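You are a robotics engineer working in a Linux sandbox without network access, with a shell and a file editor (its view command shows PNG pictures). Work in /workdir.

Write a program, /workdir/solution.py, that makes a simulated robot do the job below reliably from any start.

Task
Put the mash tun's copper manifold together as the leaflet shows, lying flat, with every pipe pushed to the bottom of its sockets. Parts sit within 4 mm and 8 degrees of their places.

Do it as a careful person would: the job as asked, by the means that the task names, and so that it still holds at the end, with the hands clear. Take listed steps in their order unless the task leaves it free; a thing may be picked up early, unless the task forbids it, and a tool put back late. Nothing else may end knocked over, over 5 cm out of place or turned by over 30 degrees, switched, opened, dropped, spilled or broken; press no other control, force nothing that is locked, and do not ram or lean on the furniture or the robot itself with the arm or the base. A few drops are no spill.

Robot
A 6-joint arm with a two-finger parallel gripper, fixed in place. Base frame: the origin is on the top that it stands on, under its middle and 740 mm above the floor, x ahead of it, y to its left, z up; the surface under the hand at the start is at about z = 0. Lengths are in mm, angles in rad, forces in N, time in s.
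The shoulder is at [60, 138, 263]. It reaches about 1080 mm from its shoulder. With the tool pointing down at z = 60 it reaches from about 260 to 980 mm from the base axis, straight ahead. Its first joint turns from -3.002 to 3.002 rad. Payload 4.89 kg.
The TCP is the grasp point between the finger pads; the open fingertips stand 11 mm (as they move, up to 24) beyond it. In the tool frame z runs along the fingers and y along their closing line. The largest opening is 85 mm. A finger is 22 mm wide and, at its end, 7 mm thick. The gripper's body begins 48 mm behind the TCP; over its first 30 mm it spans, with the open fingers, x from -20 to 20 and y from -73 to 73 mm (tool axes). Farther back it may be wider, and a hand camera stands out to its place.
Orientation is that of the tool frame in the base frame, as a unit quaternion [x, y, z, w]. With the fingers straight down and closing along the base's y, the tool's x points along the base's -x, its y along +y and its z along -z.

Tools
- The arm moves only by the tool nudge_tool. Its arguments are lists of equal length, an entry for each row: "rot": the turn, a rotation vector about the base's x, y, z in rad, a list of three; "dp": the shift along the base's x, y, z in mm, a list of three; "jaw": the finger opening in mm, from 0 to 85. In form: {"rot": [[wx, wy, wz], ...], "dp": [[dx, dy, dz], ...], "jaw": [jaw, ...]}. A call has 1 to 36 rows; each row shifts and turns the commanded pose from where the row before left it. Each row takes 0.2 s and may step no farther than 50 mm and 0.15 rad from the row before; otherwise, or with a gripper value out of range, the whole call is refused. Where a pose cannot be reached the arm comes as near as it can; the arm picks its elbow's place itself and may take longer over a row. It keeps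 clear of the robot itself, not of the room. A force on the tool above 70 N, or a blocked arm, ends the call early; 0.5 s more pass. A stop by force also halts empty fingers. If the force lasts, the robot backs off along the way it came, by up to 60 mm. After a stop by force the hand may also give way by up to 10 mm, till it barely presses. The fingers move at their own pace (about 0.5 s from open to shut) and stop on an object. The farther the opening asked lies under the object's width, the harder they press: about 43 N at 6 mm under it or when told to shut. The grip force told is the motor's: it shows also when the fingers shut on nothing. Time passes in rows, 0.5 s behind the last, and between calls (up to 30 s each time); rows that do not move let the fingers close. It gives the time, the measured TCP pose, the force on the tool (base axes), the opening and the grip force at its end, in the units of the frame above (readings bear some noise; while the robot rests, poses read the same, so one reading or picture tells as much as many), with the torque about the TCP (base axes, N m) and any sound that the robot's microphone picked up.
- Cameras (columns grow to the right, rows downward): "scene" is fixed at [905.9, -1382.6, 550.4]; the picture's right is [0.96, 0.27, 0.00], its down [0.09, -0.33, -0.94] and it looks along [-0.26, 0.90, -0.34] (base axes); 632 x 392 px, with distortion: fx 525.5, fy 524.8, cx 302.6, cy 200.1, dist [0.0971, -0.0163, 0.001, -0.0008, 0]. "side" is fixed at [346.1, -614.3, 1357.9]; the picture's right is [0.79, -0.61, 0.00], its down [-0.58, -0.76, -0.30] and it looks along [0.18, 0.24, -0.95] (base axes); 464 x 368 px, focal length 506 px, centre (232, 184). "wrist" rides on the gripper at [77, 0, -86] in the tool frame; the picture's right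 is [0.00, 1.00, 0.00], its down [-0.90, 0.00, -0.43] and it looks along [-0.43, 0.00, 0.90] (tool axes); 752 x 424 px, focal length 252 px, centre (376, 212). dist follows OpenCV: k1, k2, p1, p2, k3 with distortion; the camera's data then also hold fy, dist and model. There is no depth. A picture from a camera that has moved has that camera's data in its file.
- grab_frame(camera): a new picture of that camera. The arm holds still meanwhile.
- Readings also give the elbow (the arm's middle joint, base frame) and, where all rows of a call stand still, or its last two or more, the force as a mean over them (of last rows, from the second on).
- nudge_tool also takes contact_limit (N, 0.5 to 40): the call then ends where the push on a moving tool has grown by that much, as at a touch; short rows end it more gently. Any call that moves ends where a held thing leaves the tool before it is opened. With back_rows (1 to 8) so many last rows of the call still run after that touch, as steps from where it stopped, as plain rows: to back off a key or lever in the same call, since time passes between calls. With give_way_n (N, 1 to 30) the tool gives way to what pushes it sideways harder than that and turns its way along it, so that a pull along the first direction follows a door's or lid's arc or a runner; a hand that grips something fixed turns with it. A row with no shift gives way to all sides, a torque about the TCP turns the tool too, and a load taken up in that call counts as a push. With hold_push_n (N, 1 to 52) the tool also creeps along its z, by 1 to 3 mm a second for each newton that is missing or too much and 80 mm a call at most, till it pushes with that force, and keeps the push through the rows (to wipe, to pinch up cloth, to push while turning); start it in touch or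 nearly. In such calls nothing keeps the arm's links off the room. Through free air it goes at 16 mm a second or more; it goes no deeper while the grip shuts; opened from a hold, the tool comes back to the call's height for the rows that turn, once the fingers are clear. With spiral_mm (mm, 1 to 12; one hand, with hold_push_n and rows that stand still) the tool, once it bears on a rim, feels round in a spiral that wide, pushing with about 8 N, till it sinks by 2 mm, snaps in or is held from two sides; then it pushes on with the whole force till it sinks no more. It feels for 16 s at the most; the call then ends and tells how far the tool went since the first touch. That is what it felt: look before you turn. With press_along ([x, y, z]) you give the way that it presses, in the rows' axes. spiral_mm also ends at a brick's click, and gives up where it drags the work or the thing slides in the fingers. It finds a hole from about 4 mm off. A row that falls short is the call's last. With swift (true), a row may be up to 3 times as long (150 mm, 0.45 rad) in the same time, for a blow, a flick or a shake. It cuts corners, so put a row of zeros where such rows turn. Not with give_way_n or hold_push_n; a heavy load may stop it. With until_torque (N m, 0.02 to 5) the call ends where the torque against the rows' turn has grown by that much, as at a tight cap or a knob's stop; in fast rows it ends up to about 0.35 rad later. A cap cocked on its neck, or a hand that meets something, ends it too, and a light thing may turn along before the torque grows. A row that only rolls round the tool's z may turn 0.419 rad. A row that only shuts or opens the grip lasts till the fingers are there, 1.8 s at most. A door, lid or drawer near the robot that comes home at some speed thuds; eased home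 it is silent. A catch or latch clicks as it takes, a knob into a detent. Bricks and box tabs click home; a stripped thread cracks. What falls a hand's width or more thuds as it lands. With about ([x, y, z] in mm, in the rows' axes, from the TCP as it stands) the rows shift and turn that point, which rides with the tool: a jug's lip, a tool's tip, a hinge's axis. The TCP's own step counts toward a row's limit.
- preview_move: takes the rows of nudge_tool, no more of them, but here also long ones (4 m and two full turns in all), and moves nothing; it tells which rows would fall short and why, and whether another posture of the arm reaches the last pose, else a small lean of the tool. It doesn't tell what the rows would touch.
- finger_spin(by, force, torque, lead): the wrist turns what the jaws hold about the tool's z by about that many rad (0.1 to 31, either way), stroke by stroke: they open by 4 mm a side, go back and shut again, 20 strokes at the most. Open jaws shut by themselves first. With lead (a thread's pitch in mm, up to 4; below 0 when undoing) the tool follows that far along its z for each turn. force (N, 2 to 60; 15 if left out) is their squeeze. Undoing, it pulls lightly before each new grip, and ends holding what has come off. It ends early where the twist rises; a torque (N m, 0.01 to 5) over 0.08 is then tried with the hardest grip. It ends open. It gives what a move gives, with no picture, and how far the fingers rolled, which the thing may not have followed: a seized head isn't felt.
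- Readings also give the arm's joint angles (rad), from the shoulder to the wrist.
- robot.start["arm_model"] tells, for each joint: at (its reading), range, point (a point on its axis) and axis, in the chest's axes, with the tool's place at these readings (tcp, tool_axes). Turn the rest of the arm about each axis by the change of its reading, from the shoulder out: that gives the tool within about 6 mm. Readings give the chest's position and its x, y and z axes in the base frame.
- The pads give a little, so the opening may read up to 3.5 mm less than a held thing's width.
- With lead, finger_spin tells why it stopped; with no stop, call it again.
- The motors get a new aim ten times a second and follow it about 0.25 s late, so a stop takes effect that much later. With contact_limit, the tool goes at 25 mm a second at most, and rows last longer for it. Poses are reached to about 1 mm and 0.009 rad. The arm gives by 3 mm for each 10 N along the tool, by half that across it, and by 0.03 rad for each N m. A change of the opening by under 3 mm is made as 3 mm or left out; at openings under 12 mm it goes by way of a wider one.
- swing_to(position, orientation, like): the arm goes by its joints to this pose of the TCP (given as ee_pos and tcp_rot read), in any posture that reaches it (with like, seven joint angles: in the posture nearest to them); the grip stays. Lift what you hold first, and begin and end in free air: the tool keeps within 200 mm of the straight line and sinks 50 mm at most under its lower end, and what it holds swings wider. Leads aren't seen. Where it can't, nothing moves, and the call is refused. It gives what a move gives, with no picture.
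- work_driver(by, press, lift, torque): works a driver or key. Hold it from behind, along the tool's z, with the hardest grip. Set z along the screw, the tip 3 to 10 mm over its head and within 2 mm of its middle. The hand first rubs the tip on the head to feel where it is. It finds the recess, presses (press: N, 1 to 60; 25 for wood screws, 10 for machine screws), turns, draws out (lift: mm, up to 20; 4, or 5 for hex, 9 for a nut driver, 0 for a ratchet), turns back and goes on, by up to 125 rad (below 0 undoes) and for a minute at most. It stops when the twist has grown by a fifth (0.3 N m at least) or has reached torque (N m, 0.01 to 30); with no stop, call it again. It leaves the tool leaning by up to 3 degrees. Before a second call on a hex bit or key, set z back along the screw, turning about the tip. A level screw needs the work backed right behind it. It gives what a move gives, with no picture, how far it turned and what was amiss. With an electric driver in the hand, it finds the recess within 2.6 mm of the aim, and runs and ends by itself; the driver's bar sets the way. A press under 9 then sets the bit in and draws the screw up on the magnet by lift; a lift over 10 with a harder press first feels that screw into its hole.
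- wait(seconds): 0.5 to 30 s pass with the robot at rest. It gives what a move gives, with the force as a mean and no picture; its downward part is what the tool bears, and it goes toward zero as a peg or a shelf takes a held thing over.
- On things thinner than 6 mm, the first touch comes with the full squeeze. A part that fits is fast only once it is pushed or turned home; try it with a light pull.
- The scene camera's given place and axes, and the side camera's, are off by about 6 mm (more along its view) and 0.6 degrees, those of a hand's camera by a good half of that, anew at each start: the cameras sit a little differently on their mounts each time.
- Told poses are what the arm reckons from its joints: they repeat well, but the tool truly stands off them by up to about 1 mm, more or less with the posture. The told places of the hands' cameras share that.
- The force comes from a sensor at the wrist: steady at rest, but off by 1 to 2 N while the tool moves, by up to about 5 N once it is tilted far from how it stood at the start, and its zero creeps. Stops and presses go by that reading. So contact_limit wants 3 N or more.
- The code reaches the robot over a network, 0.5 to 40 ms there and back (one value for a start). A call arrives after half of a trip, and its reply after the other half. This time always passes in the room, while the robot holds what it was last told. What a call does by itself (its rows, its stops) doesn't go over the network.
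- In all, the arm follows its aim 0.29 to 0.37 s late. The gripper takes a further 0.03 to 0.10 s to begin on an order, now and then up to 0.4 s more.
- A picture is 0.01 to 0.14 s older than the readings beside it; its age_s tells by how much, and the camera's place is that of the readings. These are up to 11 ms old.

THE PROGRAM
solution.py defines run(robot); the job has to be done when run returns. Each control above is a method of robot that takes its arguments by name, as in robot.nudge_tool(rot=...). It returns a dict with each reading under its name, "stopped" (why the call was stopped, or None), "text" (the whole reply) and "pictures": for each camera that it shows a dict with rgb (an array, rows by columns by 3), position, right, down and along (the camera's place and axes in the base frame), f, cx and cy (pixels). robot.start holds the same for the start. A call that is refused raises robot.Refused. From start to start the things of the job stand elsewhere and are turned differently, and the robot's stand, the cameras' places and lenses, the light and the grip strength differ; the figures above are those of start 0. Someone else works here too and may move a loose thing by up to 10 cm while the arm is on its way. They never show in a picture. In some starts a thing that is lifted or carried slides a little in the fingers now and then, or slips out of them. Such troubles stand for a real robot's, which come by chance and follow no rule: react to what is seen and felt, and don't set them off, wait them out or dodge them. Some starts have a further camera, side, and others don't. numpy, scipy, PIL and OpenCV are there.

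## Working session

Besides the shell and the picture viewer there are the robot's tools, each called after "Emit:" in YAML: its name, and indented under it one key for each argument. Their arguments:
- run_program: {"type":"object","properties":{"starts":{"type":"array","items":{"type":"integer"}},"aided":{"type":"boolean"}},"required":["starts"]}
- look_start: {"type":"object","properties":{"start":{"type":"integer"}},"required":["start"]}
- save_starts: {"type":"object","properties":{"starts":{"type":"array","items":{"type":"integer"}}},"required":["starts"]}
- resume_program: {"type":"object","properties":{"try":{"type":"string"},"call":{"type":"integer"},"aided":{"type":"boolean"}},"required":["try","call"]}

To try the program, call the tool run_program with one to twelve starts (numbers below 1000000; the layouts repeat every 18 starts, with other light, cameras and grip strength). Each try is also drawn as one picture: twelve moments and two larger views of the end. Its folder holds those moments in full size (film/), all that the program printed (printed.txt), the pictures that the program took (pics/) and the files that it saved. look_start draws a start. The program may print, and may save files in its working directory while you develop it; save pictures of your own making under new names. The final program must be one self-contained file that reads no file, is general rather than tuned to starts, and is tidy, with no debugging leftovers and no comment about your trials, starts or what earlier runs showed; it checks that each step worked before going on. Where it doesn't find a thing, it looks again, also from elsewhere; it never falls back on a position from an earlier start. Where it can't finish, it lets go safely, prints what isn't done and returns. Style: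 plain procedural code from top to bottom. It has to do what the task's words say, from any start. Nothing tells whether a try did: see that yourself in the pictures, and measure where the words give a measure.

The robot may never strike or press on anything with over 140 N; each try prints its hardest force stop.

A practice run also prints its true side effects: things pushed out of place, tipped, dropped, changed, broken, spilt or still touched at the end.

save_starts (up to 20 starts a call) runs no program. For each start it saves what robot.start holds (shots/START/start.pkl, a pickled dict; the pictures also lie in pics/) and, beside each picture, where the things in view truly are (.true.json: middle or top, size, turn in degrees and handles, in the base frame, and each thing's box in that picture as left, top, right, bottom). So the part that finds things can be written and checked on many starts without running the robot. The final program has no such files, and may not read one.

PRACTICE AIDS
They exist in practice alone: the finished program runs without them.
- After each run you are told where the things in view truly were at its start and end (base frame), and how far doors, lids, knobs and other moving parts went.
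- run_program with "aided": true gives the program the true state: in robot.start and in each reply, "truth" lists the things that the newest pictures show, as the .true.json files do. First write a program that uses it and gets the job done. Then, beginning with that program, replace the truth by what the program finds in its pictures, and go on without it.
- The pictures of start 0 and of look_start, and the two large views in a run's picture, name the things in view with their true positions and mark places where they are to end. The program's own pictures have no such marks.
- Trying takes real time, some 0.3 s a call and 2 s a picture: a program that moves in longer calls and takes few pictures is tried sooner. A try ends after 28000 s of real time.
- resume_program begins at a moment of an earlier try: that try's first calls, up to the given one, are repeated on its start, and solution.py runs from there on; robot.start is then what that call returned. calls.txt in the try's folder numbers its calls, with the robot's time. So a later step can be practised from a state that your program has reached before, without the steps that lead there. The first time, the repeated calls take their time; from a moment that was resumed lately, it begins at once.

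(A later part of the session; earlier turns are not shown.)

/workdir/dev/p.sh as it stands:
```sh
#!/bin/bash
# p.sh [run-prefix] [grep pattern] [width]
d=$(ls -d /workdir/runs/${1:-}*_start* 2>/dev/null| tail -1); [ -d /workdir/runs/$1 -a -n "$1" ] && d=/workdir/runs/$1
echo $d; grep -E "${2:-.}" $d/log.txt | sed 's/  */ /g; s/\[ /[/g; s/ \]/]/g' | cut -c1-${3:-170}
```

```bash
cd /workdir; cat src/50_grasp.py
```

```text
# ---------------------------------------------------------------- picking and placing

STAND_OFF = 70.0     # how far short of a grasp the hand stops for a last look


def grasp(t, point, R, width, depth, cost):
    """Fingers turned by R that pinch a thing at a point, with their tips `depth` beyond it."""
    return SimpleNamespace(p=t.p + t.R @ point + R[:, 2] * (depth - fingertip(width)), R=R, width=width,
                           point=point, cost=cost)


def pinches(t):
    """Where a part can be pinched: the point, the line, the width, an axis it is round about, and a cost."""
    if t.kind == "tee":
        return [(25 * Z, Y, 26, Z, 0)]
    if t.kind == "elbow":
        crook, span = unit(X - Y), unit(X + Y)
        return [(3 * X - 8.5 * Y, Y, 43, None, 0), (8.5 * X - 3 * Y, X, 43, None, 0), (8.5 * crook, crook, 43, None, 2),
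                (26 * X, Y, 26, X, 2), (-26 * Y, X, 26, Y, 2), (12 * crook, span, 61, None, 4)]
    along = {"hose tail": [12], "stop end": [0], "short pipe": [0, 15, -15]}.get(t.kind, [0, 35, -35])
    if t.kind == "riser" and upright(t):
        along = [35 * np.sign(t.R[2, 0])]
    across = [(a * X, Y, 2 * radius(t.kind), X, 0.02 * abs(a)) for a in along]
    return across + [(0 * X, X, LENGTH[t.kind], None, 0.5)] * (t.kind in ("stop end", "short pipe"))


def any_grasps(t):
    """Every way to pinch a part, leant or not."""
    grasps = []
    for point, across, width, axis, dislike in pinches(t):
        lines = [across, -across] if axis is None else turn(np.outer(np.radians(range(0, 360, 10)), axis)) @ across
        for y in (t.R @ line for line in lines):
            if abs(y[2]) > 0.4:
                continue
            down = unit(y * y[2] - Z)
            for lean in np.radians([0, 8, -8, 15, -15, 22, -22, 28, -28, 34, -34, 40, -40, 45, -45]):
                R = turn(lean * y) @ np.column_stack([cross(y, down), y, down])
                cost = 10 * np.arccos(min(1.0, -R[2, 2])) + 8 * abs(y[2]) + dislike
                for depth in (9, 7, 5, 3, 1):
                    bite = depth + 7 * abs(np.sin(lean))
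                    if bite >= 3:
                        shallow = np.interp(bite, [3, 5, 7, 9, 14], [6, 2.5, 1, 0, -0.5])
                        grasps.append(grasp(t, point, R, width, depth, cost + shallow))
    return grasps


def joining_grasps(t, side=0):
    """Straight-down grips for making a level joint, with the camera on the side of that joint."""
    if upright(t):
        return []
    if t.kind == "elbow":
        mouth, other = (X, -Y) if side < 0 else (-Y, X)
        pinches = [(mouth, 3 * mouth + 8.5 * other, 43)]
    elif t.kind == "stop end":
        pinches = [(X, 0 * X, 26)]
    else:
        pinches = [(end, end * (LENGTH[t.kind] / 2 - min(42, 0.6 * LENGTH[t.kind])), 22) for end in (X, -X)]
    depths = [radius(t.kind) - 5.5] if t.p[2] > FITTING_R + 2 else [radius(t.kind) - 4, 5]
    return [grasp(t, point, hand(bearing(-t.R @ mouth)), width, depth, -0.5 * depth)
            for mouth, point, width in pinches for depth in depths]


def upright_grasps(t):
    return any_grasps(t) if upright(t) else []


def leeway(t, p, R, width, opening, ignore):
    """The least room that the fingers have on their way to a grip, or -1 if it is out of reach."""
    if not all(reachable(q, R, spare=3.0) for q in (p, p + 12 * Z, p - STAND_OFF * R[:, 2])):
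        return -1.0
    cloud = hand_cloud(opening)
    least = (p + hand_cloud(width) @ R.T)[:, 2].min() * 1.5 - 1.5
    for back in (0, 10, 22, 40, STAND_OFF):
        q = p - back * R[:, 2]
        if least < 1 or distance(q + cloud @ R.T, t) < 2:
            return -1.0
        least = min(least, room(q, R, cloud, ignore)[0])
    return least


def goal_for(t, p, R, width, goals, heading=None):
    """The goal at which a hand that holds a part from this pose has room, looking nearest to `heading`."""
    if t.kind in LENGTH:                         # a round part may lie with any side up
        roll = turn(-X * (np.pi / 2 + bearing((R[:, 2] @ t.R)[1:])))
        goals = [goal if upright(goal) else thing(t.kind, goal.p, goal.R @ roll) for goal in goals]
    poses = [(goal, goal.p + goal.R @ t.R.T @ (p - t.p), goal.R @ t.R.T @ R) for goal in goals]
    poses = [pose for pose in poses if pose[2][2, 2] < -0.6]
    if heading is not None:
        poses.sort(key=lambda pose: abs(wrap(heading_and_lean(pose[2])[0] - heading)))
    return next((goal for goal, p, R in poses if leeway(goal, p, R, width, width + 7, [t]) >= 1), None)


def choose(t, grasps, goals=None, heading=None, without=()):
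    """The best grasp with room for the hand, both here and at one of the goals."""
    best = None
    grasps = [g for g in grasps if reachable(g.p, g.R, spare=3.0)]
    for g in grasps:
        g.cost += 0.6 * np.linalg.norm(rotvec(g.R @ st.aim[1].T)) + 0.15 * max(0.0, 15 - posture(g.p, g.R).spare)
        g.cost += 4.0 * sum(np.linalg.norm(g.p - p) < 15 and np.trace(g.R.T @ R) > 2.9 for p, R in t.tried)
    for g in sorted(grasps, key=lambda g: g.cost):
        if best is not None and g.cost >= best.cost:
            break
        offers = [(leeway(t, g.p, g.R, g.width, g.width + play, [t, *without]), play) for play in (11, 7)]
        offers = [(0.5 * (11 - play) + 2 * max(0.0, 5 - margin), play) for margin, play in offers if margin >= 1]
        if not offers:
            continue
        g.cost, g.opening = g.cost + min(offers)[0], g.width + min(offers)[1]
        if best is None or g.cost < best.cost:
            g.goal = goal_for(t, g.p, g.R, g.width, goals or [], heading)
            if g.goal is not None or goals is None:
                best = g
    return best


def squeeze(t, width, point):
    """Close the fingers on a part; True if they hold something of its width."""
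    move(jaw=width - 9)
    if not -3.5 < st.reply["grip_width"] - width < 2.0:
        return False
    p, R = tool_pose()
    t.p = t.p - R[:, 1] * (R[:, 1] @ (t.p + t.R @ point - p))
    t.hold, t.width, st.held = (R.T @ (t.p - p), R.T @ t.R), st.reply["grip_width"], t
    t.since = st.reply["time"]  #D
    return True


def release(play=7):
    t, st.held = st.held, None
    move(jaw=t.width + play)


def back_off(far=45.0):
    shift(-far * st.aim[1][:, 2], step=20.0)


def pick(t, grasps, goals=None, heading=None):
    """Take a part off the bench after a last look; None if the hand has no room for these grasps."""
    fresh = False
    for _ in range(12):
        find_lost()
        g = choose(t, grasps(t), goals, heading)
        if g is None:
            return None
        above = g.p - STAND_OFF * g.R[:, 2]
        if not fresh or np.linalg.norm(above - st.aim[0]) > 12 or np.linalg.norm(rotvec(g.R @ st.aim[1].T)) > 0.2:
            try:
                travel(above, g.R, jaw=g.opening)
            except Trouble:
                t.tried.append((g.p, g.R))
                continue
            fresh = track([glance()], t)
            t.lost = not fresh
            log("see", tell(t), t.seen, true_of(t), "lean %.0f cost %.1f" % (np.degrees(np.arccos(min(1, -g.R[2, 2]))), g.cost))  #D
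            continue
        move((g.p - 32 * g.R[:, 2], g.R), jaw=g.opening, step=20.0, contact_limit=12)
        move((g.p, g.R), contact_limit=8)
        short = np.linalg.norm(g.p - tool_pose()[0])
        if st.reply["stopped"]:
            back_off(2.0)
        t.tried.append((g.p, g.R))
        if short < 4 and squeeze(t, g.width, g.point):
            shift(Z * (28 if t.kind == "riser" else 14), step=10.0)
            return g
        log("missed", short, st.reply["grip_width"])  #D
        move(jaw=g.opening)
        back_off()
        fresh = False
    raise Trouble(f"the {t.kind} could not be picked up")


def holding(p, R):
    """The tool's pose that puts the load at this pose."""
    tool = R @ st.held.hold[1].T
    return p - tool @ st.held.hold[0], tool


def regard_load(view, free=None):
    """See how the load sits in the fingers, in case it has slid."""
    t, (p, R) = st.held, tool_pose()
    if free is None:
        free = freedoms([3 * R[:, 0], 0.4 * R[:, 1], 2 * R[:, 2]], [0.08 * R[:, 1], 0.004 * R[:, 0]])
    seen = thing(t.kind, t.p, t.R)
    t.lost = True
    support = fit([view], seen, free, (10, 6, 3, 2, 2))
    t.lost = False
    log("  hold", support, R.T @ (seen.p - p) - t.hold[0], np.degrees(rotvec(R.T @ seen.R @ t.hold[1].T)))  #D
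    if support > 0.5:
        t.p, t.R, t.hold = seen.p, seen.R, (R.T @ (seen.p - p), R.T @ seen.R)


def lower(goal, press):
    """Lower the load onto the bench at a pose, aiming `press` too deep, and let go of it."""
    t = st.held
    p, R = holding(goal.p, goal.R)
    move((p + 8 * Z, R), contact_limit=8)
    move((p - press * Z, R), contact_limit=4)
    t.p, t.R = flat(t.p) + goal.p[2] * Z, turn(Z * rotvec(t.R @ goal.R.T)[2]) @ goal.R
    if t.kind in LENGTH and not upright(t):
        t.R = turn(Z * bearing(t.R[:, 0]))
    release()


def set_down(goal):
    """Carry the load to a pose on the bench and leave it there."""
    p, R = holding(goal.p, goal.R)
    travel(p + 18 * Z, R)
    regard_load(glance())
    lower(goal, 2.5)
    back_off()


def in_the_way(t, prongs=True):
    """Whether a part lies where the hand needs room to build the back of the manifold, or its prongs."""
    u, v, _ = ((corners(t) - st.board.p) @ st.board.R).T
    return np.any((u > 72) & (v < 130) & ((u < 155) & (v > -215) | prongs & (u < 305) & (v > -165)))


def free_places(t, righted=True):
    """Poses on the open bench, out of the way of the work, from which a part is easy to take."""
    standing = t.kind in ("riser", "hose tail") if righted else upright(t)
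    R, z = (UPRIGHT, LENGTH[t.kind] / 2) if standing else (np.eye(3), radius(t.kind))
    liked = on_board(st.board, 400 if standing else 200, -235)

    def cost(p):
        crowding = sum(max(0.0, 120 - np.linalg.norm(flat(p - s.p))) for s in loose_things() if s is not t)
        return np.linalg.norm(p - liked) + 0.3 * np.linalg.norm(p - t.p) + 5 * crowding

    spots = [on_board(st.board, u, v, z) for v in (-235, -285, -335) for u in range(50, 501, 50)]
    spots = sorted((p for p in spots if 430 < np.linalg.norm(p) < 880), key=cost)
    yaws = np.radians(range(0, 360, 20) if standing else (-135, -105, -165, -75, -195))
    places = [thing(t.kind, p, turn(Z * (bearing(p) + yaw)) @ R) for p in spots[:6] for yaw in yaws]
    return [place for place in places if not in_the_way(place)][:2 * len(yaws)]


def let_go():
    """Put down what the hand holds, on the open bench or else where it is, and draw the hand back."""
    t = st.held
    try:
        goal = t and goal_for(t, *tool_pose(), t.width, free_places(t), bearing(st.board.R[:, 0]))
        if goal:
            return set_down(goal)
    except Trouble as trouble:
        print(trouble)
    if st.held:
        st.held, t.lost = None, True
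        move((flat(st.aim[0]) + 15 * Z, st.aim[1]), contact_limit=4)
    move(jaw=st.reply["grip_width"] + 8)
    if st.aim[0][2] < 200:
        back_off()


def crowding(t, offset):
    """How closely other things would hem a part in if it were moved by an offset."""
    others = [s for s in st.things if s is not t and s is not st.held and not s.lost]
    return sum(max(0.0, 14 - distance(outside(t) + offset, s)) for s in others)


def drag(t):
    """Draw a part clear of what hems it in, with the fingertips pressed on top of it."""
    middle = t.p + t.R @ (5 * (X - Y)) * (t.kind == "elbow")
    top = flat(middle) + Z * (corners(t)[:, 2].max() + fingertip(12))
    ways = [level(angle) for angle in np.radians(range(0, 360, 15))]
    for way in sorted(ways, key=lambda way: crowding(t, 5 * way) + crowding(t, 15 * way))[:8]:
        for R in (hand(bearing(way)), hand(bearing(-way))):
            if all(reachable(p, R) and room(p, R, hand_cloud(12), [t])[0] > -1 for p in (top, top + 12 * way)):
                travel(top - 7 * way + 12 * Z, R, jaw=12)
                move((top - 7 * way - 8 * Z, R), step=1.5, contact_limit=3)
                shift(-2.5 * Z)
                shift(20 * way, step=3.0, contact_limit=15)
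                log("dragged", tell(t), Bv(way), Bv(st.reply["contact_force"]))  #D
                t.lost = True
                return back_off()


def rake_poses(t, pull, far):
    """Poses of the hand that bring the foot of the riser down behind a part and draw it along, or None."""
    cloud = hand_cloud(st.held.width, st.held)
    best = (-np.inf, None)
    for aslant, lean in product(np.radians(range(-60, 61, 15)), np.radians([15, 25, 33, 40])):
        slant = turn(tilt(bearing(-pull) + aslant, lean)) @ UPRIGHT
        foot = flat(corners(t).mean(0)) + (3.5 + PIPE_R * np.sin(lean)) * Z
        shaft = np.linspace(*(rod(-50 * X, 0 * X, PIPE_R, 16) @ slant.T), 12).reshape(-1, 3)
        while distance(foot + shaft, t) < 6:
            foot = foot - 2 * pull
        for spin in np.radians(range(0, 360, 20)):
            p, R = holding(foot - 52.5 * slant[:, 0], slant @ turn(spin * X))
            poses = [(p + 35 * Z, R), (p, R), (p + far / 2 * pull, R), (p + (far + 6) * pull, R)]
            if R[2, 2] < -0.6 and all(reachable(*pose) for pose in poses):
                margin = min(14, *(room(*pose, cloud, [t])[0] for pose in poses))
                score = margin - 3 * lean - 2 * abs(aslant) + 4 * min(0.0, R[:, 0] @ pull + 0.4)
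                if margin > 5 and score > best[0]:
                    best = (score, poses)
    return best[1]


def rake_stroke(t):
    """The stroke that leaves a part nearest to the robot and with most room for the hand, or None."""
    body = rod(t.p + 100 * Z, t.p + 101 * Z, 70.0)[0] - 35 * unit(flat(t.p))

    def awkwardness(offset):
        body_room = min(distance(body + offset, s) for s in st.things if s.kind == "leaflet" or s is st.board)
        return 0.3 * np.linalg.norm(t.p + offset) + crowding(t, offset) - min(10, body_room)

    strokes = []
    for swerve in np.radians(range(-120, 121, 15)):
        pull = turn(swerve * Z) @ unit(-flat(t.p))
        for far in (20, 35, 50, 65):
            if crowding(t, far * pull) > crowding(t, 0 * X) + 6:
                break
            if awkwardness(far * pull) < awkwardness(0 * X) - 3:
                strokes.append((awkwardness(far * pull), pull, far))
    for _, pull, far in sorted(strokes, key=lambda stroke: stroke[0]):
        poses = rake_poses(t, pull, far)
        if poses is not None:
            log("stroke", np.degrees(bearing(pull @ st.board.R)), far, B(poses[1][0]))  #D
            return poses
    return None


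def rake(t):
    """Draw a part that the fingers cannot get at towards the robot, with the riser for a rake."""
    riser = next((s for s in loose_things() if s.kind == "riser" and s is not t), None)
    if riser is None:
        raise Trouble(f"the hand has no room to take the {t.kind}")
    fetch(riser, upright_grasps, free_places(riser))
    for good_enough in range(15, 27, 2):
        stroke = rake_stroke(t)
        if stroke is None:
            break
        above, behind, _, drawn = stroke
        travel(*above)
        if move(behind, contact_limit=5):
            move(drawn, contact_limit=8)
        shift(28 * Z + 8 * unit(behind[0] - drawn[0]), step=15.0)
        t.p, t.lost = t.p + 0.8 * flat(st.aim[0] - behind[0]), True
        found = best_match([look()], t.kind, t.p, 70.0, least=0.6)
        t.lost = False
        log("raked", found and tell(found), found and found.score, true_of(t))  #D
        if found is None:
            break
        t.p, t.R = found.p, found.R
        g = choose(t, any_grasps(t), free_places(t, righted=False))
        if g is not None and g.cost < good_enough:
            break
    let_go()
    t.lost = True


def put_aside(t, make_way=True):
    """Move a part to the open bench, first moving a neighbour or the part itself if the hand lacks room."""
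    for _ in range(5):
        for righted in (True, False):
            g = pick(t, any_grasps, free_places(t, righted), bearing(st.board.R[:, 0]) if upright(t) else None)
            if g is not None:
                return set_down(g.goal)
        if not make_way:
            break
        near = [s for s in loose_things() if s is not t and np.linalg.norm(flat(s.p - t.p)) < 220]
        blocker = next((s for s in near if choose(t, any_grasps(t), free_places(t, False), without=[s])), None)
        if blocker is not None:
            put_aside(blocker, make_way=False)
        elif np.linalg.norm(t.p) > 930 or any(distance(corners(t), s) < 40 for s in st.things if s.kind == "leaflet"):
            rake(t)
        else:
            drag(t)
    raise Trouble(f"the hand has no room to take the {t.kind}")


def fetch(t, grasps, goals=None, heading=None):
    """Take a part with one of these grasps, moving it to the open bench first if it has to be."""
    for _ in range(4):
        g = pick(t, grasps, goals, heading)
        if g is not None:
            return g
        put_aside(t)
    raise Trouble(f"the {t.kind} cannot be taken the way it is needed")
```

```bash
cd /workdir; cat src/60_join.py; cat dev/trace.py
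```

```text
# ---------------------------------------------------------------- joints

EDGE = 75 + np.sqrt(FITTING_R ** 2 - (FITTING_R - BOARD) ** 2)     # a fitting's axis against the board
SITE = (EDGE + 7, -38.0)                                           # where the tee is put down
BOTTOM = ARM - SOCKET                                              # a fitting's middle to its sockets' bottoms


def across_board(p):
    return (p - st.board.p) @ st.board.R[:, 0]


def gap_to(t, base, way):
    """How far a part is from the bottom of its joint."""
    return (seat(t, -way)[0] - seat(base, way)[0]) @ way


def check_base(view, base):
    """Measure the part that is to be built on."""
    free = None
    if base.kind == "riser":
        free = freedoms([1.5 * X, 1.5 * Y])
    elif base.kind.endswith("pipe"):
        free = freedoms([3 * X, 3 * Y], [0.03 * Z])
    if not track([view], base, free):
        raise Trouble(f"the {base.kind} is not where it was")
    log("base", tell(base), base.seen, true_of(base))  #D


def take_level(t, g, base, way):
    """Lay the load on the bench in front of its joint and grip it anew, level and at a known height."""
    U, mouth = st.board.R[:, 0], t.R.T @ seat(t, st.aim[1][:, 0])[1]

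    def waiting_place():
        goal = thing(t.kind, np.zeros(3), turn(Z * (bearing(-way) - bearing(mouth))))
        p = seat(base, way)[0] + way * (SOCKET + 14) + U * 10 * (way @ U < 0.5)
        goal.p = flat(p - seat(goal, -way)[0]) + radius(t.kind) * Z
        return goal

    p, R = holding(waiting_place().p, waiting_place().R)
    travel(p + 16 * Z, R)
    view = glance()
    regard_load(view)
    check_base(view, base)
    lower(waiting_place(), -0.5)
    depth = (6.5 if way @ U > 0.5 else 5.0) - 0.5 * (radius(t.kind) == PIPE_R)
    move((grasp(t, g.point, hand(bearing(way)), g.width, depth, 0).p, hand(bearing(way))))
    if not squeeze(t, g.width, g.point):
        t.lost = True
        raise Trouble(f"the {t.kind} could not be gripped again")


def seat_at(t, p, way, height):
    """The tool's pose, at a height, that puts the level load's seat at p, facing against `way`."""
    own, facing = seat(t, -way)
    now, R = tool_pose()
    spin = turn(Z * wrap(bearing(-way) - bearing(facing)))
    return flat(p + spin @ (now - own)) + height * Z, hand(heading_and_lean(spin @ R)[0])


def slide_home(t, base, way, height):
    """Make a joint in the back, where nothing takes the push: watch that the tee is not just shoved along."""
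    tee = base if base.kind == "tee" else base.joined_to
    bottom, axis = seat(base, way)
    length = LENGTH.get(base.kind, 0.0)
    for at, line, left in ((bottom + axis * (SOCKET - 7), axis, SOCKET - 7),
                           (bottom - axis * length + way * (length - 2.5), way, 0.0)):
        move(seat_at(t, at, line, height), contact_limit=7)
        before = tee.p
        tee.p = tee.p + way * min(0.0, gap_to(t, base, way))
        track([look()], tee)
        for s in st.things:
            if s.fitted and s is not tee:
                s.p = s.p + way * (way @ (tee.p - before))
        log("  push gap", gap_to(t, base, way), "F", Bv(st.reply["contact_force"]), tell(tee), tee.seen, true_of(tee), true_of(t))  #D
        if gap_to(t, base, way) > left + 2.4:
            return False
    return True


def press_home(t, base, way, height):
    """Make a joint in a prong: push until its fitting is against the board and the joint has no more give."""
    fitting = base.joined_to if t.kind == "stop end" else base
    bottom, axis = seat(base, way)
    home = fitting.p + way * (EDGE - across_board(fitting.p) + BOTTOM + LENGTH.get(base.kind, 0.0))
    if move(seat_at(t, bottom + axis * (SOCKET - 7), axis, height), step=1.5, contact_limit=7):
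        move(seat_at(t, home - 1.2 * way, way, height), step=2.5, contact_limit=7)
    left = (seat(t, -way)[0] - home) @ way
    log("  pressed", left, "F", Bv(st.reply["contact_force"]), true_of(fitting), true_of(t))  #D
    if left < 2 or st.reply["stopped"]:
        moved = way * (EDGE - across_board(fitting.p))
        for s in st.things:
            if s is fitting or s is base:
                s.p = s.p + moved
            elif s.fitted and fitting.kind == "tee":
                s.p = s.p + way * min(0.0, max(way @ moved * 0.7, EDGE - across_board(s.p)))
    return left < 2


def lay_pipes():
    """Take the pipes that have a fitting at both ends to lie between these."""
    for t in st.things:
        if t.fitted and t.kind in ("elbow", "stop end", "hose tail"):
            pipe = t.joined_to
            a, b = seat(pipe.joined_to, t.way)[0], seat(t, -t.way)[0]
            pipe.p, pipe.R = (a + b) / 2, UPRIGHT if upright(t) else turn(Z * bearing(b - a))


def push_on(t, base, way):
    """Join a part, lying flat, to the socket or pipe end of `base` that faces along `way`."""
    U, V = st.board.R[:, 0], st.board.R[:, 1]
    g = fetch(t, lambda t: joining_grasps(t, way @ V))
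    is_pipe = t.kind.endswith("pipe")
    for attempt in range(3 if t.kind == "stop end" else 6):
        take_level(t, g, base, way)
        height = tool_pose()[0][2] + (1.8 + (0, 0.4, -0.4)[attempt % 3] if is_pipe else -0.2)
        move(seat_at(t, seat(base, way)[0] + way * (SOCKET + 14), way, height))
        view, R = look(), tool_pose()[1]
        regard_load(view, freedoms([3 * flat(R[:, 0]), 0.7 * flat(R[:, 1])], [0.01 * Z]))
        check_base(view, base)
        bottom, axis = seat(base, way)
        move(seat_at(t, bottom + axis * (SOCKET + 7), axis, height))
        move(seat_at(t, bottom + axis * (SOCKET + 1.5), axis, height))
        if (press_home if way @ U > 0.5 else slide_home)(t, base, way, height):
            break
        shift(way * max(5.0, SOCKET + 12 - gap_to(t, base, way)), step=8.0)
    else:
        if t.kind == "stop end":                 # one that was dropped may face the other way
            t.hold = t.hold[0], t.hold[1] @ turn(np.pi * Z)
            follow_load()
        raise Trouble(f"the {t.kind} will not go onto the {base.kind}")
    release(5)
    t.fitted, t.joined_to, t.way = True, base, way
    t.p = flat(t.p) + Z * (PIPE_R + 0.8 if is_pipe else FITTING_R)
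    lay_pipes()
    back_off()


def stand_on(t, base):
    """Lower an upright part into the socket, or over the pipe end, at the top of `base`."""
    rise, beside, heading = (52.5, 40, -0.8) if t.kind == "riser" else (26 - SOCKET, 55, -1.1)
    goals = [thing(t.kind, seat(base, Z)[0] + rise * Z, turn(Z * a) @ UPRIGHT) for a in np.radians(range(0, 360, 15))]
    R = fetch(t, upright_grasps, goals, bearing(st.board.R[:, 0]) + heading).goal.R
    for probe in np.array([[0, 0, 0], [0, 0, 0], [2, 0, 0], [-2, 0, 0], [0, 2, 0], [0, -2, 0]]):
        p, tool = holding(seat(base, Z)[0] + (rise + SOCKET + 12) * Z, R)
        ahead = level(heading_and_lean(tool)[0])
        travel(p + beside * ahead, tool)
        view = look()
        regard_load(view)
        check_base(view, base)
        home = seat(base, Z)[0] + rise * Z
        mouth = home + SOCKET * Z + turn(Z * bearing(ahead)) @ probe
        if not move(holding(mouth + 12 * Z, R), holding(mouth + 4 * Z, R), step=15.0):
            raise Trouble("the arm was stopped on its way")
        if move(holding(mouth - 7 * Z, R), contact_limit=5):
            move(holding(home - 6 * Z, R), contact_limit=6)
        gap = gap_to(t, base, Z)
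        log("  lowered gap", gap, "F", Bv(st.reply["contact_force"]), tell(t))  #D
        if st.reply["stopped"] and gap < 5:
            break
        shift(Z * (SOCKET + 12 - gap), step=10.0)
    else:
        raise Trouble(f"the {t.kind} will not go onto the {base.kind}")
    release(9)
    t.fitted, t.joined_to, t.way, t.p, t.R = True, base, Z, flat(t.p) + home[2] * Z, R
    back_off(55)




# ---- development only
import pickle, time as _time
np.set_printoptions(precision=1, suppress=True, linewidth=250)
def B(p): return (np.asarray(p, float) - st.board.p) @ st.board.R
def Bv(v): return np.asarray(v, float) @ st.board.R
def yaw(t): return np.degrees(bearing(Bv(t.R[:, 0])))
def tell(t): return "%s%s%.1f" % (t.kind[:5], B(t.p), yaw(t))
_LOG = open("log.txt", "w")
_print = print
def log(*a):
    _print("%5.1f" % st.reply["time"], "#%d/%d" % (getattr(st.robot, "n", 0), len(SHOTS) - 1), *[("%.2f" % x if isinstance(x, float) else x) for x in a], file=_LOG, flush=True)
def print(*a, file=None):
    _print(*a, file=file)
    if file is None: log("PRINT", *a)
_NAMES = {"four-way tee": "tee", "riser pipe": "riser"}
def true_of(t):
    T = getattr(st, "truth", None) or []
    T = [x for x in T if _NAMES.get(x["name"], x["name"]) == t.kind]
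    if not T: return ""
    x = min(T, key=lambda x: np.linalg.norm(np.array(x["centre"]) - t.p))
    c = np.array(x["centre"], float); R = turn(Z * np.radians(x["yaw"]))
    if t.kind == "tee": c = c - 8.5 * Z + R @ Y * 8.5
    if t.kind == "elbow": c = c + t.R @ np.array([-8.5, 8.5, 0])
    return "true%s y%.0f t%d" % (B(c), np.degrees(bearing(Bv(R[:, 0]))), x["tilt"])
SHOTS = []
_rng = np.random.default_rng()
DROP = {}
def look():
    r = st.robot.grab_frame(camera="wrist")
    st.truth = r.get("truth")
    v = develop(r["pictures"]["wrist"])
    SHOTS.append(dict(n=len(SHOTS), time=st.reply["time"], pic={k: x for k, x in r["pictures"]["wrist"].items() if k != "rgb"}, pose=tool_pose(), jaw=st.reply["grip_width"],
                      mount=st.mount.copy(), truth=st.truth, things=[(t.kind, t.p.copy(), t.R.copy(), t.lost) for t in st.things]))
    return v
class _Traced:
    def __init__(self, robot):
        self._r, self.start, self.Refused, self.n = robot, robot.start, robot.Refused, 0
        self.f = open("trace.txt", "w")
    def __getattr__(self, name):
        def call(**k):
            t = st.held
            if name == "nudge_tool" and t is not None and len(k["dp"]) > 6 and "contact_limit" not in k and not hasattr(t, "dropped") and _rng.random() < DROP.get(t.kind, DROP.get("*", 0)):
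                t.dropped, n = True, int(_rng.integers(1, len(k["dp"]) - 2))
                k = dict(rot=k["rot"][:n + 2], dp=k["dp"][:n + 2], jaw=k["jaw"][:n] + [min(85, t.width + 14)] * 2)
                r = self._r.nudge_tool(**k); self.n += 1
                log("DROP", t.kind, B(r["ee_pos"]), "v", Bv(k["dp"][n]) * 5)
                k = dict(rot=[[0, 0, 0]], dp=[[0, 0, 0]], jaw=[st.jaw])
                r = dict(self._r.nudge_tool(**k), stopped="dropped")
            else:
                r = getattr(self._r, name)(**k)
            self.n += 1
            if r.get("truth"): st.truth = r["truth"]
            if name == "grab_frame":
                print(self.n, "look", len(SHOTS), file=self.f)
            elif "ee_pos" in r:
                b = getattr(st, "board", None)
                f = (lambda p: B(p), Bv) if b is not None else (np.array, np.array)
                R = Rotation.from_quat(r["tcp_rot"]).as_matrix()
                h, l = heading_and_lean(R)
                extra = {a: v for a, v in k.items() if a not in ("rot", "dp", "jaw")}
                print(self.n, "%.1f" % r["time"], len(k.get("dp", [])), "dp", f[1](np.sum(k.get("dp", [[0, 0, 0]]), 0)), "->", f[0](r["ee_pos"]),
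                      "h%.0f l%.0f" % (np.degrees(h) + 45, np.degrees(np.linalg.norm(l))), "F", f[1](r["contact_force"]), "jaw %.0f/%.1f g%.0f" % (k.get("jaw", [0])[-1], r["grip_width"], r["finger_force"]),
                      extra or "", r["stopped"] or "", [x for x in r["text"].split("\n") if "sound" in x or "hear" in x] or "", file=self.f)
            self.f.flush()
            return r
        return call
_run = run
def run(robot):
    try:
        _run(_Traced(robot))
    finally:
        pickle.dump(dict(shots=SHOTS, start={k: v for k, v in robot.start.items() if k != "pictures"}, mount=st.mount,
                         things=[(t.kind, t.p, t.R, t.lost) for t in st.things]), open("log.pkl", "wb"))
```

```bash
cd /workdir; dev/p.sh 024_start20 "." 230 | head -60; echo; dev/p.sh 024_start25 "." 230 | head -50
```

```text
/workdir/runs/024_start20
 22.4 #15/6 survey [-0.3 -2.1 -3.2] [0.2 -0.2 -0.2] leafl[819.8 123.4 0.]-0.6 leafl[172.9 113.7 0.]-2.3 leafl[-512.6 129.5 0.]-2.7 tee[470.4 -168.3 13.]90.2 elbow[135. -25.1 13.]154.0 elbow[310.7 -50.9 13.]173.3 hose [569.3 -8. 26
 29.4 #17/7 see elbow[134.6 -25.4 13.]153.2 0.96/0.94/-0.1 true[134.7 -26.4 13.] y154 t0 lean 0 cost 1.3
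 40.7 #23/8 hold 0.92 [0.6 0.3 0.1] [0.1 -0. -0.]
 43.2 #25/8 STOP stopped in row 1: the force on the tool chang
 48.6 #29/9 see tee[469.2 -168.6 13.]90.3 0.97/0.95/-0.3 true[469. -169. 13.5] y90 t0 lean 0 cost 0.0
 59.1 #35/10 hold 0.99 [-0.7 -0.2 0.9] [-0. 1.8 0.]
 61.6 #37/10 STOP stopped in row 1: the force on the tool chang
 65.1 #41/11 tee tee[94. -38.3 13.]90.0 0.94/0.97/0.1 true[94.2 -39. 13.5] y90 t0
 67.5 #43/12 see short[405.2 12.3 17.]-0.1 0.96/0.94/-0.5 true[404.6 12.7 17.] y90 t90 lean 0 cost -2.4
 84.2 #50/13 hold 1.00 [-0.3 0.2 0.8] [-0. -1.2 0.]
 84.2 #50/13 base tee[95. -38.6 13.]90.2 0.81/0.94/-0.5 true[94.2 -39. 13.5] y90 t0
 90.9 #57/14 hold 0.95 [0.4 0.2 0.] [-0. 0. 0.2]
 90.9 #57/14 base tee[95.2 -38.4 13.]89.9 0.71/0.95/-0.5 true[94.2 -39. 13.5] y90 t0
 93.8 #61/15 push gap 13.22 F [0.4 0.1 -0.2] tee[94.7 -36.8 13.]90.8 0.70/0.95/0.0 true[94.2 -37.7 13.5] y91 t0 true[94.2 -92.7 13.] y-180 t90
 95.1 #63/16 push gap 0.15 F [0.3 -0.4 -0.4] tee[94.9 -36.1 13.]90.3 0.77/0.85/0.1 true[94.2 -36.2 13.5] y90 t0 true[94.2 -78.6 13.] y-180 t90
102.3 #68/17 see short[405.2 62.4 17.]-0.1 1.00/0.95/-0.6 true[404.6 62.2 17.] y90 t90 lean 0 cost -1.8
113.6 #74/18 hold 0.98 [-0.7 0.9 0.2] [-0. -1.5 -0.]
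113.6 #74/18 base tee[94.1 -36. 13.]89.9 0.87/0.95/-0.3 true[94.2 -36.2 13.5] y90 t0
120.3 #81/19 hold 0.94 [-0.3 0.8 0.] [0. -0. 0.]
120.3 #81/19 base tee[94. -36.3 13.]90.0 0.86/0.97/0.3 true[94.2 -36.2 13.5] y90 t0
123.1 #85/20 push gap 12.45 F [0.1 0.1 -0.6] tee[94.2 -37.3 13.]90.1 0.82/0.90/0.2 true[94.2 -37.6 13.5] y90 t0 true[94.2 16.2 13.] y0 t90
124.4 #87/21 push gap 0.60 F [-0.1 0.8 -0.6] tee[93.9 -39.3 13.]90.4 0.83/0.88/0.3 true[93.5 -39.7 13.5] y90 t0 true[93.5 2.7 13.] y0 t90
131.9 #92/22 see elbow[310.3 -50.9 13.]174.3 0.95/0.91/-0.2 true[310.4 -51.8 13.] y174 t0 lean 0 cost -2.5
142.9 #98/23 hold 0.60 [-4.5 0.6 4.3] [-0. -6.3 -0.]
142.9 #98/23 base short[95.1 -82.4 11.8]90.4 0.99/0.92/-0.6 true[93.5 -82.1 12.] y167 t87
148.8 #105/24 hold 0.23 [1.7 0.1 0.] [-0. -0. 0.1]
148.8 #105/24 base short[94.8 -82.8 11.8]90.2 0.90/0.88/-0.6 true[93.5 -82.1 12.] y167 t87
151.7 #109/25 push gap 11.28 F [-0.6 0.1 0.3] tee[95.1 -38.9 13.]89.5 0.83/0.94/-0.5 true[93.5 -39.7 13.5] y90 t0 true[94.2 -128.1 13.] y88 t1
153.0 #111/26 push gap 6.90 F [0.4 -0.6 -0.2] tee[96.7 -29.4 13.]88.9 0.84/0.93/-0.6+ true[95.6 -30.4 13.5] y89 t0 true[94.9 -114.7 13.] y88 t2
156.7 #114/27 hold 0.56 [5.2 0.3 3.4] [-0.1 5.9 -0.]
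156.7 #114/27 PRINT Setback: the short pipe is not where it was
160.9 #116/28 hold 0.59 [-0.7 0.7 0.8] [-0.1 0.7 -0.]
163.4 #118/28 STOP stopped in row 1: the force on the tool chang
177.2 #127/31 over tee[96.2 -29.3 13.]89.2 0.81/0.90/-0.4 true[95.6 -30.4 13.5] y89 t0;
181.7 #132/34 found again short[104.3 -321.7 11.]163.6 z/pitch 11.0 0 score 0.71 true[104.1 -321.8 12.] y-95 t93
185.8 #137/37 found again elbow[146.2 -334. 13.]163.3 z/pitch 13.0 0 score 0.90 true[145.9 -334.5 13.] y164 t0
187.8 #139/38 see short[104.6 -321.9 11.]163.4 1.00/0.91/-0.4 true[104.1 -321.8 12.] y-95 t93 lean 0 cost -0.1
193.2 #142/38 missed 0.30 25.90
196.7 #146/39 see short[105. -320.9 11.]163.3 0.96/0.92/-0.4 true[104.9 -321.1 12.] y-95 t92 lean 0 cost 4.0
202.0 #149/39 missed 0.15 25.90
205.5 #153/40 see short[105.1 -319.7 11.]162.2 0.95/0.90/-0.4 true[104.9 -319.7 12.] y-99 t92 lean 0 cost 8.9
210.8 #156/40 missed 0.30 25.90
214.3 #160/41 see short[105.6 -318.5 11.]161.1 0.85/0.89/-0.4 true[104.1 -319. 12.] y-99 t92 lean 0 cost 14.7
215.8 #162/42 see short[105.7 -318.7 11.]161.1 0.87/0.87/-0.4 true[104.1 -319. 12.] y-99 t92 lean 0 cost 2.3
227.0 #168/43 hold 0.65 [-0.5 0.3 0.7] [-0. 2.6 0.]
229.5 #170/43 STOP stopped in row 1: the force on the tool chang
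238.0 #178/46 found again elbow[330.7 -304.4 13.]-135.1 z/pitch 13.0 0 score 0.92 true[331.1 -304.8 13.] y-135 t0
243.0 #180/47 see short[299.2 -336.5 11.]-134.6 1.00/0.91/-0.4 true[299.3 -335.9 12.] y-32 t92 lean 0 cost -1.1
253.7 #186/48 hold 0.30 [2.9 0.2 -2.5] [-0. 3. -0.]
253.7 #186/48 base tee[96.9 -29.5 13.]90.1 0.67/0.76/-0.5 true[95.6 -30.4 13.5] y89 t0
260.3 #193/49 hold 0.39 [-3.5 1.1 0.] [0. 0. 0.3]
260.3 #193/49 PRINT Setback: the tee is not where it was
263.8 #195/50 hold 0.37 [-0.8 0.3 -2.8] [-0. -0.1 -0.]
266.3 #197/50 STOP stopped in row 1: the force on the tool chang
275.2 #205/53 found again short[152.7 -338.1 11.]105.6 z/pitch 11.0 0 score 0.70 true[152.2 -338.8 12.] y-169 t92
279.6 #210/56 found again tee[92.8 -27.5 13.]79.2 z/pitch 13.0 2 score 0.82 true[92.2 -28.2 13.5] y79 t0
318.0 #233/68 PRINT Setback: the elbow is not to be seen
357.6 #257/80 PRINT Setback: the elbow is not to be seen
397.1 #281/92 PRINT Setback: the elbow is not to be seen

/workdir/runs/024_start25
 21.9 #15/6 survey [2.3 -1.7 2.7] [0. -0.1 -0.1] leafl[150.3 99.6 0.]-0.6 leafl[819.6 123.2 0.]-0.6 leafl[-513.7 123.6 0.]-1.0 tee[38.5 -209.9 13.]-100.9 elbow[259.7 12.5 13.]-14.7 elbow[596.7 20.8 13.]-40.0 hose [489. -127.2 26.]
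 29.7 #17/7 see tee[37.6 -209.4 13.]-101.2 0.69/0.94/-0.1 true[38.2 -209.9 13.5] y-101 t0 lean 0 cost 0.1
 43.3 #23/8 hold 0.83 [-0.3 -0.3 0.3] [0. 1. 0.]
 45.8 #25/8 STOP stopped in row 1: the force on the tool chang
 49.1 #29/9 tee tee[93.4 -38.8 13.]91.6 0.81/0.94/0.1 true[94.3 -38.1 13.5] y91 t0
 59.0 #32/10 see short[404.8 12.2 17.]-0.3 0.99/0.92/-0.5 true[405.5 12.7 17.] y90 t90 lean 0 cost -2.3
 75.6 #39/11 hold 0.91 [-0.3 -0.2 -0.7] [0. -0.4 -0.]
 75.6 #39/11 base tee[94.9 -38.8 13.]91.0 0.67/0.91/-0.6 true[94.3 -38.1 13.5] y91 t0
 82.2 #46/12 hold 0.81 [1. -0.4 0.] [-0. -0. 0.2]
 82.2 #46/12 base tee[95. -38.2 13.]90.2 0.68/0.92/-0.6 true[94.3 -38.1 13.5] y91 t0
 85.0 #50/13 push gap 11.78 F [-0.1 -0.5 0.1] tee[94.6 -37.9 13.]91.4 0.57/0.90/-0.4 true[94.3 -38.1 13.5] y91 t0 true[95.7 -91.7 13.] y-179 t90
 86.2 #52/14 push gap 0.67 F [0.4 -0.6 -0.5] tee[95. -35.9 13.]89.7 0.56/0.86/-0.1 true[94.3 -36.7 13.5] y91 t0 true[95.7 -78.9 13.] y-179 t90
 93.4 #57/15 see short[405.2 62.8 17.]-0.1 0.99/0.93/-0.7 true[405.6 62.2 17.] y90 t90 lean 0 cost -1.8
104.5 #63/16 hold 0.96 [-0.7 1.1 0.3] [-0. 0.2 0.]
104.5 #63/16 base tee[94.2 -36.3 13.]90.3 0.74/0.92/-0.4 true[94.3 -36.7 13.5] y91 t0
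111.0 #70/17 hold 0.91 [-0. 1. -0.] [0. 0. 0.1]
111.0 #70/17 base tee[93.9 -36.5 13.]90.7 0.68/0.88/0.6 true[94.3 -36.7 13.5] y91 t0
113.9 #74/18 push gap 11.59 F [-0.2 0.2 -1.7] tee[94. -37.1 13.]90.2 0.67/0.95/0.3 true[95.1 -37.2 13.5] y90 t0 true[94.4 15.8 13.] y-176 t91
115.2 #76/19 push gap 0.28 F [0.4 0.1 -0.8] tee[94.2 -39.5 13.]90.8 0.73/0.94/0.4 true[95.8 -39.5 13.5] y91 t0 true[95.1 2.4 13.] y-177 t91
122.4 #81/20 see elbow[259.1 12. 13.]-14.1 0.90/0.92/-0.2 true[260.1 12.5 13.] y-15 t0 lean 0 cost -2.7
138.2 #88/21 hold 0.68 [-3.7 0.3 3.7] [-0.1 -15. 0.]
138.2 #88/21 base short[95.9 -83. 11.8]90.5 0.85/0.92/-0.3 true[95.7 -81.8 12.] y168 t87
145.1 #95/22 hold 0.27 [-0.2 -0.6 0.] [0. -0. -0.3]
145.1 #95/22 base short[95.8 -83.4 11.8]90.5 0.87/0.87/-0.4 true[95.7 -81.8 12.] y168 t87
148.1 #99/23 push gap 11.57 F [-0.1 -0.8 1.7] tee[95.9 -39.1 13.]90.1 0.79/0.93/-0.2 true[95.8 -39.5 13.5] y91 t0 true[95.8 -127.1 13.] y88 t1
149.4 #101/24 push gap 8.37 F [-0.2 -1.5 3.1] tee[97.1 -29.3 13.]88.0 0.80/0.93/-0.5+ true[96.5 -30. 13.5] y89 t0 true[95. -113.6 12.9] y88 t1
153.1 #104/25 hold 0.26 [3.8 -0.1 2.] [0. 0.4 0.]
153.1 #104/25 PRINT Setback: the short pipe is not where it was
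157.5 #106/26 hold 0.25 [2.9 0.7 2.5] [-0. -3.5 -0.]
159.9 #108/26 STOP stopped in row 1: the force on the tool chang
173.5 #117/29 over tee[96.6 -28.3 13.]87.3 0.63/0.86/-0.1 true[96.5 -30. 13.5] y89 t0;
177.7 #122/32 found again short[145.9 -226.3 11.]170.4 z/pitch 11.0 0 score 0.69 true[145.8 -226.8 12.] y-89 t92
181.6 #127/35 found again elbow[188.8 -233.3 13.]170.0 z/pitch 13.0 0 score 0.91 true[189.5 -233.8 13.] y170 t0
183.6 #129/36 see short[146. -225.9 11.]170.4 0.91/0.93/-0.2 true[145.8 -226.8 12.] y-89 t92 lean 0 cost 0.4
189.3 #132/36 missed 0.54 25.90
192.7 #136/37 see short[145.8 -225.4 11.]170.7 0.94/0.92/-0.3 true[146.5 -226.1 12.] y-89 t92 lean 0 cost 3.6
198.0 #139/37 missed 0.31 25.90
201.4 #143/38 see short[146.4 -224.7 11.]169.3 0.93/0.90/-0.3 true[145.8 -225.4 12.] y-89 t92 lean 0 cost 8.5
206.7 #146/38 missed 0.47 25.90
210.1 #150/39 see short[145.9 -224.4 11.]169.3 0.92/0.90/-0.3 true[146.5 -224.7 12.] y-89 t92 lean 0 cost 13.3
215.4 #153/39 missed 0.76 25.90
218.8 #157/40 see short[146.3 -223.6 11.]168.4 0.88/0.91/-0.3 true[145.8 -223.9 12.] y-92 t92 lean 0 cost 17.8
224.1 #160/40 missed 0.53 25.90
227.4 #164/41 see short[147. -222.3 11.]168.9 0.78/0.92/-0.1 true[146.5 -223.2 12.] y-91 t92 lean 0 cost 23.0
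228.9 #166/42 see short[146.8 -223. 11.]168.7 0.86/0.90/-0.3 true[146.5 -223.2 12.] y-91 t92 lean 0 cost 2.3
239.9 #172/43 hold 0.47 [0.1 -0. -1.2] [-0. -4.5 -0.]
242.6 #174/43 STOP stopped in row 1: the force on the tool chang
253.6 #184/47 found again elbow[328.2 -251.7 13.]-131.7 z/pitch 13.0 0 score 0.88 true[328.9 -251.7 13.] y-132 t0
258.6 #186/48 see short[299. -285.7 11.]-130.9 0.90/0.90/-0.4 true[299.9 -284.9 12.] y-31 t92 lean 0 cost -1.1
```

```bash
cd /workdir; cat tmp/v1.py; cat dev/h.py; python3 tmp/v1.py 024_start20 22,23,24,27 1
```

```text
exec(open('/workdir/dev/h.py').read())
run_=sys.argv[1]; idx=[int(a) for a in sys.argv[2].split(',')]
D=pickle.load(open(f'/workdir/runs/{run_}/log.pkl','rb')); n=len(D['shots']); idx=[i%n for i in idx]
views,D=loadrun(run_,which=idx)
ims=[]
for v in views:
    st.things=mkthings(v.shot['things'])
    ims.append(draw(v,[t for t in st.things if t.kind!='leaflet' and not t.lost and np.linalg.norm(t.p-v.p)<450],s=1))
sheet(ims,min(2,len(ims)),s=float(sys.argv[3]) if len(sys.argv)>3 else 1.0); print(n,[v.shot['time'] for v in views])
# offline harness: loads the sources into this namespace
import glob,pickle,json,sys,time
for f in sorted(glob.glob('/workdir/src/*.py')): exec(compile(open(f).read(),f,'exec'))
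np.set_printoptions(precision=2,suppress=True,linewidth=200)
U=level(-np.pi/4); V=level(np.pi/4)
def toB(p): p=np.asarray(p,float); return np.array([p@U,p@V,p[2]])
def setpose(p,R,jaw):
    st.reply=dict(st.reply,ee_pos=p,tcp_rot=Rotation.from_matrix(R).as_quat(),grip_width=jaw); st.aim=(p,R)
def loadset(s):
    D=pickle.load(open(f'/workdir/runs/011_start{s}/set.pkl','rb'))
    st.reply=D['start']; read_arm(st.reply['arm_model']); st.mount=np.zeros(6); st.things=[]
    views=[]
    for x in D['shots']:
        setpose(*x['pose'],x['jaw']); v=develop(x['pic']); v.tag=x['tag']; v.rgb=x['pic']['rgb']; views.append(v)
    T={}
    for x in D['shots']:
        for t in x['truth']: T[(t['name'],tuple(t['centre']))]=t
    for t in D['truth']: T[(t['name'],tuple(t['centre']))]=t
    return views,list(T.values())
def loadpic(f):
    c=json.load(open(f[:-4]+'.json')); c['rgb']=cv2.imread(f)[:,:,::-1].copy()
    Rc=np.column_stack([c['right'],c['down'],c['along']])
    a=np.radians(25.5); M=np.array([[0,1,0],[-np.cos(a),0,-np.sin(a)],[-np.sin(a),0,np.cos(a)]]).T
    R=Rc@M.T; p=np.array(c['position'])-R@np.array([77,0,-86.])
    return c,p,R
NAMES={'four-way tee':'tee','riser pipe':'riser'}
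def true_things(T):
    out=[]
    for t in T:
        k=NAMES.get(t['name'],t['name']); c=np.array(t['centre'],float); R=turn(Z*np.radians(t['yaw']))
        if k=='tee': out.append(thing(k,flat(c)+Z*13+R@Y*8.5,R))
        elif k=='elbow': out.append(thing(k,c+R@np.array([-8.5,8.5,0]),R))
        elif k in('riser','hose tail'): out.append(thing(k,c,UPRIGHT))
        elif k in SHAPES: out.append(thing(k,c,R@turn(Z*np.pi/2)))
    return out
def draw(v,things,s=1,hand=True,crop=None):
    im=cv2.resize(v.rgb[:,:,::-1].copy(),None,fx=s,fy=s,interpolation=cv2.INTER_CUBIC)
    for t in things:
        pts,px,n=outline(v,t,hidden(v,t.kind,t))
        for q in px: cv2.circle(im,tuple(np.round((q+0.5)*s-0.5).astype(int).tolist()),0,(0,255,0),-1)
    if hand:
        cs,_=cv2.findContours(cv2.resize(v.hand,None,fx=s,fy=s),cv2.RETR_LIST,cv2.CHAIN_APPROX_NONE); cv2.drawContours(im,cs,-1,(255,0,255),1)
    if crop: im=im[crop[1]*s:crop[3]*s,crop[0]*s:crop[2]*s]
    return im
def sheet(ims,cols,out='/workdir/tmp/a.png',s=1.0):
    h=max(i.shape[0] for i in ims); w=max(i.shape[1] for i in ims)
    ims=[cv2.copyMakeBorder(i,0,h-i.shape[0],0,w-i.shape[1],0) for i in ims]
    while len(ims)%cols: ims.append(np.zeros_like(ims[0]))
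    im=np.vstack([np.hstack(ims[r:r+cols]) for r in range(0,len(ims),cols)])
    cv2.imwrite(out,cv2.resize(im,None,fx=s,fy=s,interpolation=cv2.INTER_AREA))
def log(*a): print(*a)
def Bb(p): return (np.asarray(p,float)-st.board.p)@st.board.R
def tell(t): return "%s%s%.1f"%(t.kind[:5],Bb(t.p).round(1),np.degrees(bearing(t.R[:,0]@st.board.R)))
def mkthings(L):
    out=[]
    for k,p,R,lost in L: t=thing(k,p,R); t.lost=lost; out.append(t)
    return out
def loadrun(d,which=None,final_mount=True):
    d='/workdir/runs/'+d
    D=pickle.load(open(d+'/log.pkl','rb')); files=sorted(glob.glob(d+'/pics/*_wrist.png'),key=lambda f:int(f.split('/')[-1].split('_')[0]))[1:]
    st.reply=D['start']; read_arm(st.reply['arm_model']); st.mount=D['mount']; st.things=mkthings(D['things']); st.board=st.things[0]; st.held=None; st.jaw=85
    st.lens=np.array([77,0,-86.])
    views=[]
    for k,(x,f) in enumerate(zip(D['shots'],files)):
        if which is not None and k not in which: continue
        setpose(*x['pose'],x['jaw']); pic=dict(x['pic'],rgb=cv2.imread(f)[:,:,::-1].copy())
        v=develop(pic); v.rgb=pic['rgb']; v.shot=x; v.file=f; views.append(v)
    return views,D
153 [131.9, 142.9, 148.8, 156.7]
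```

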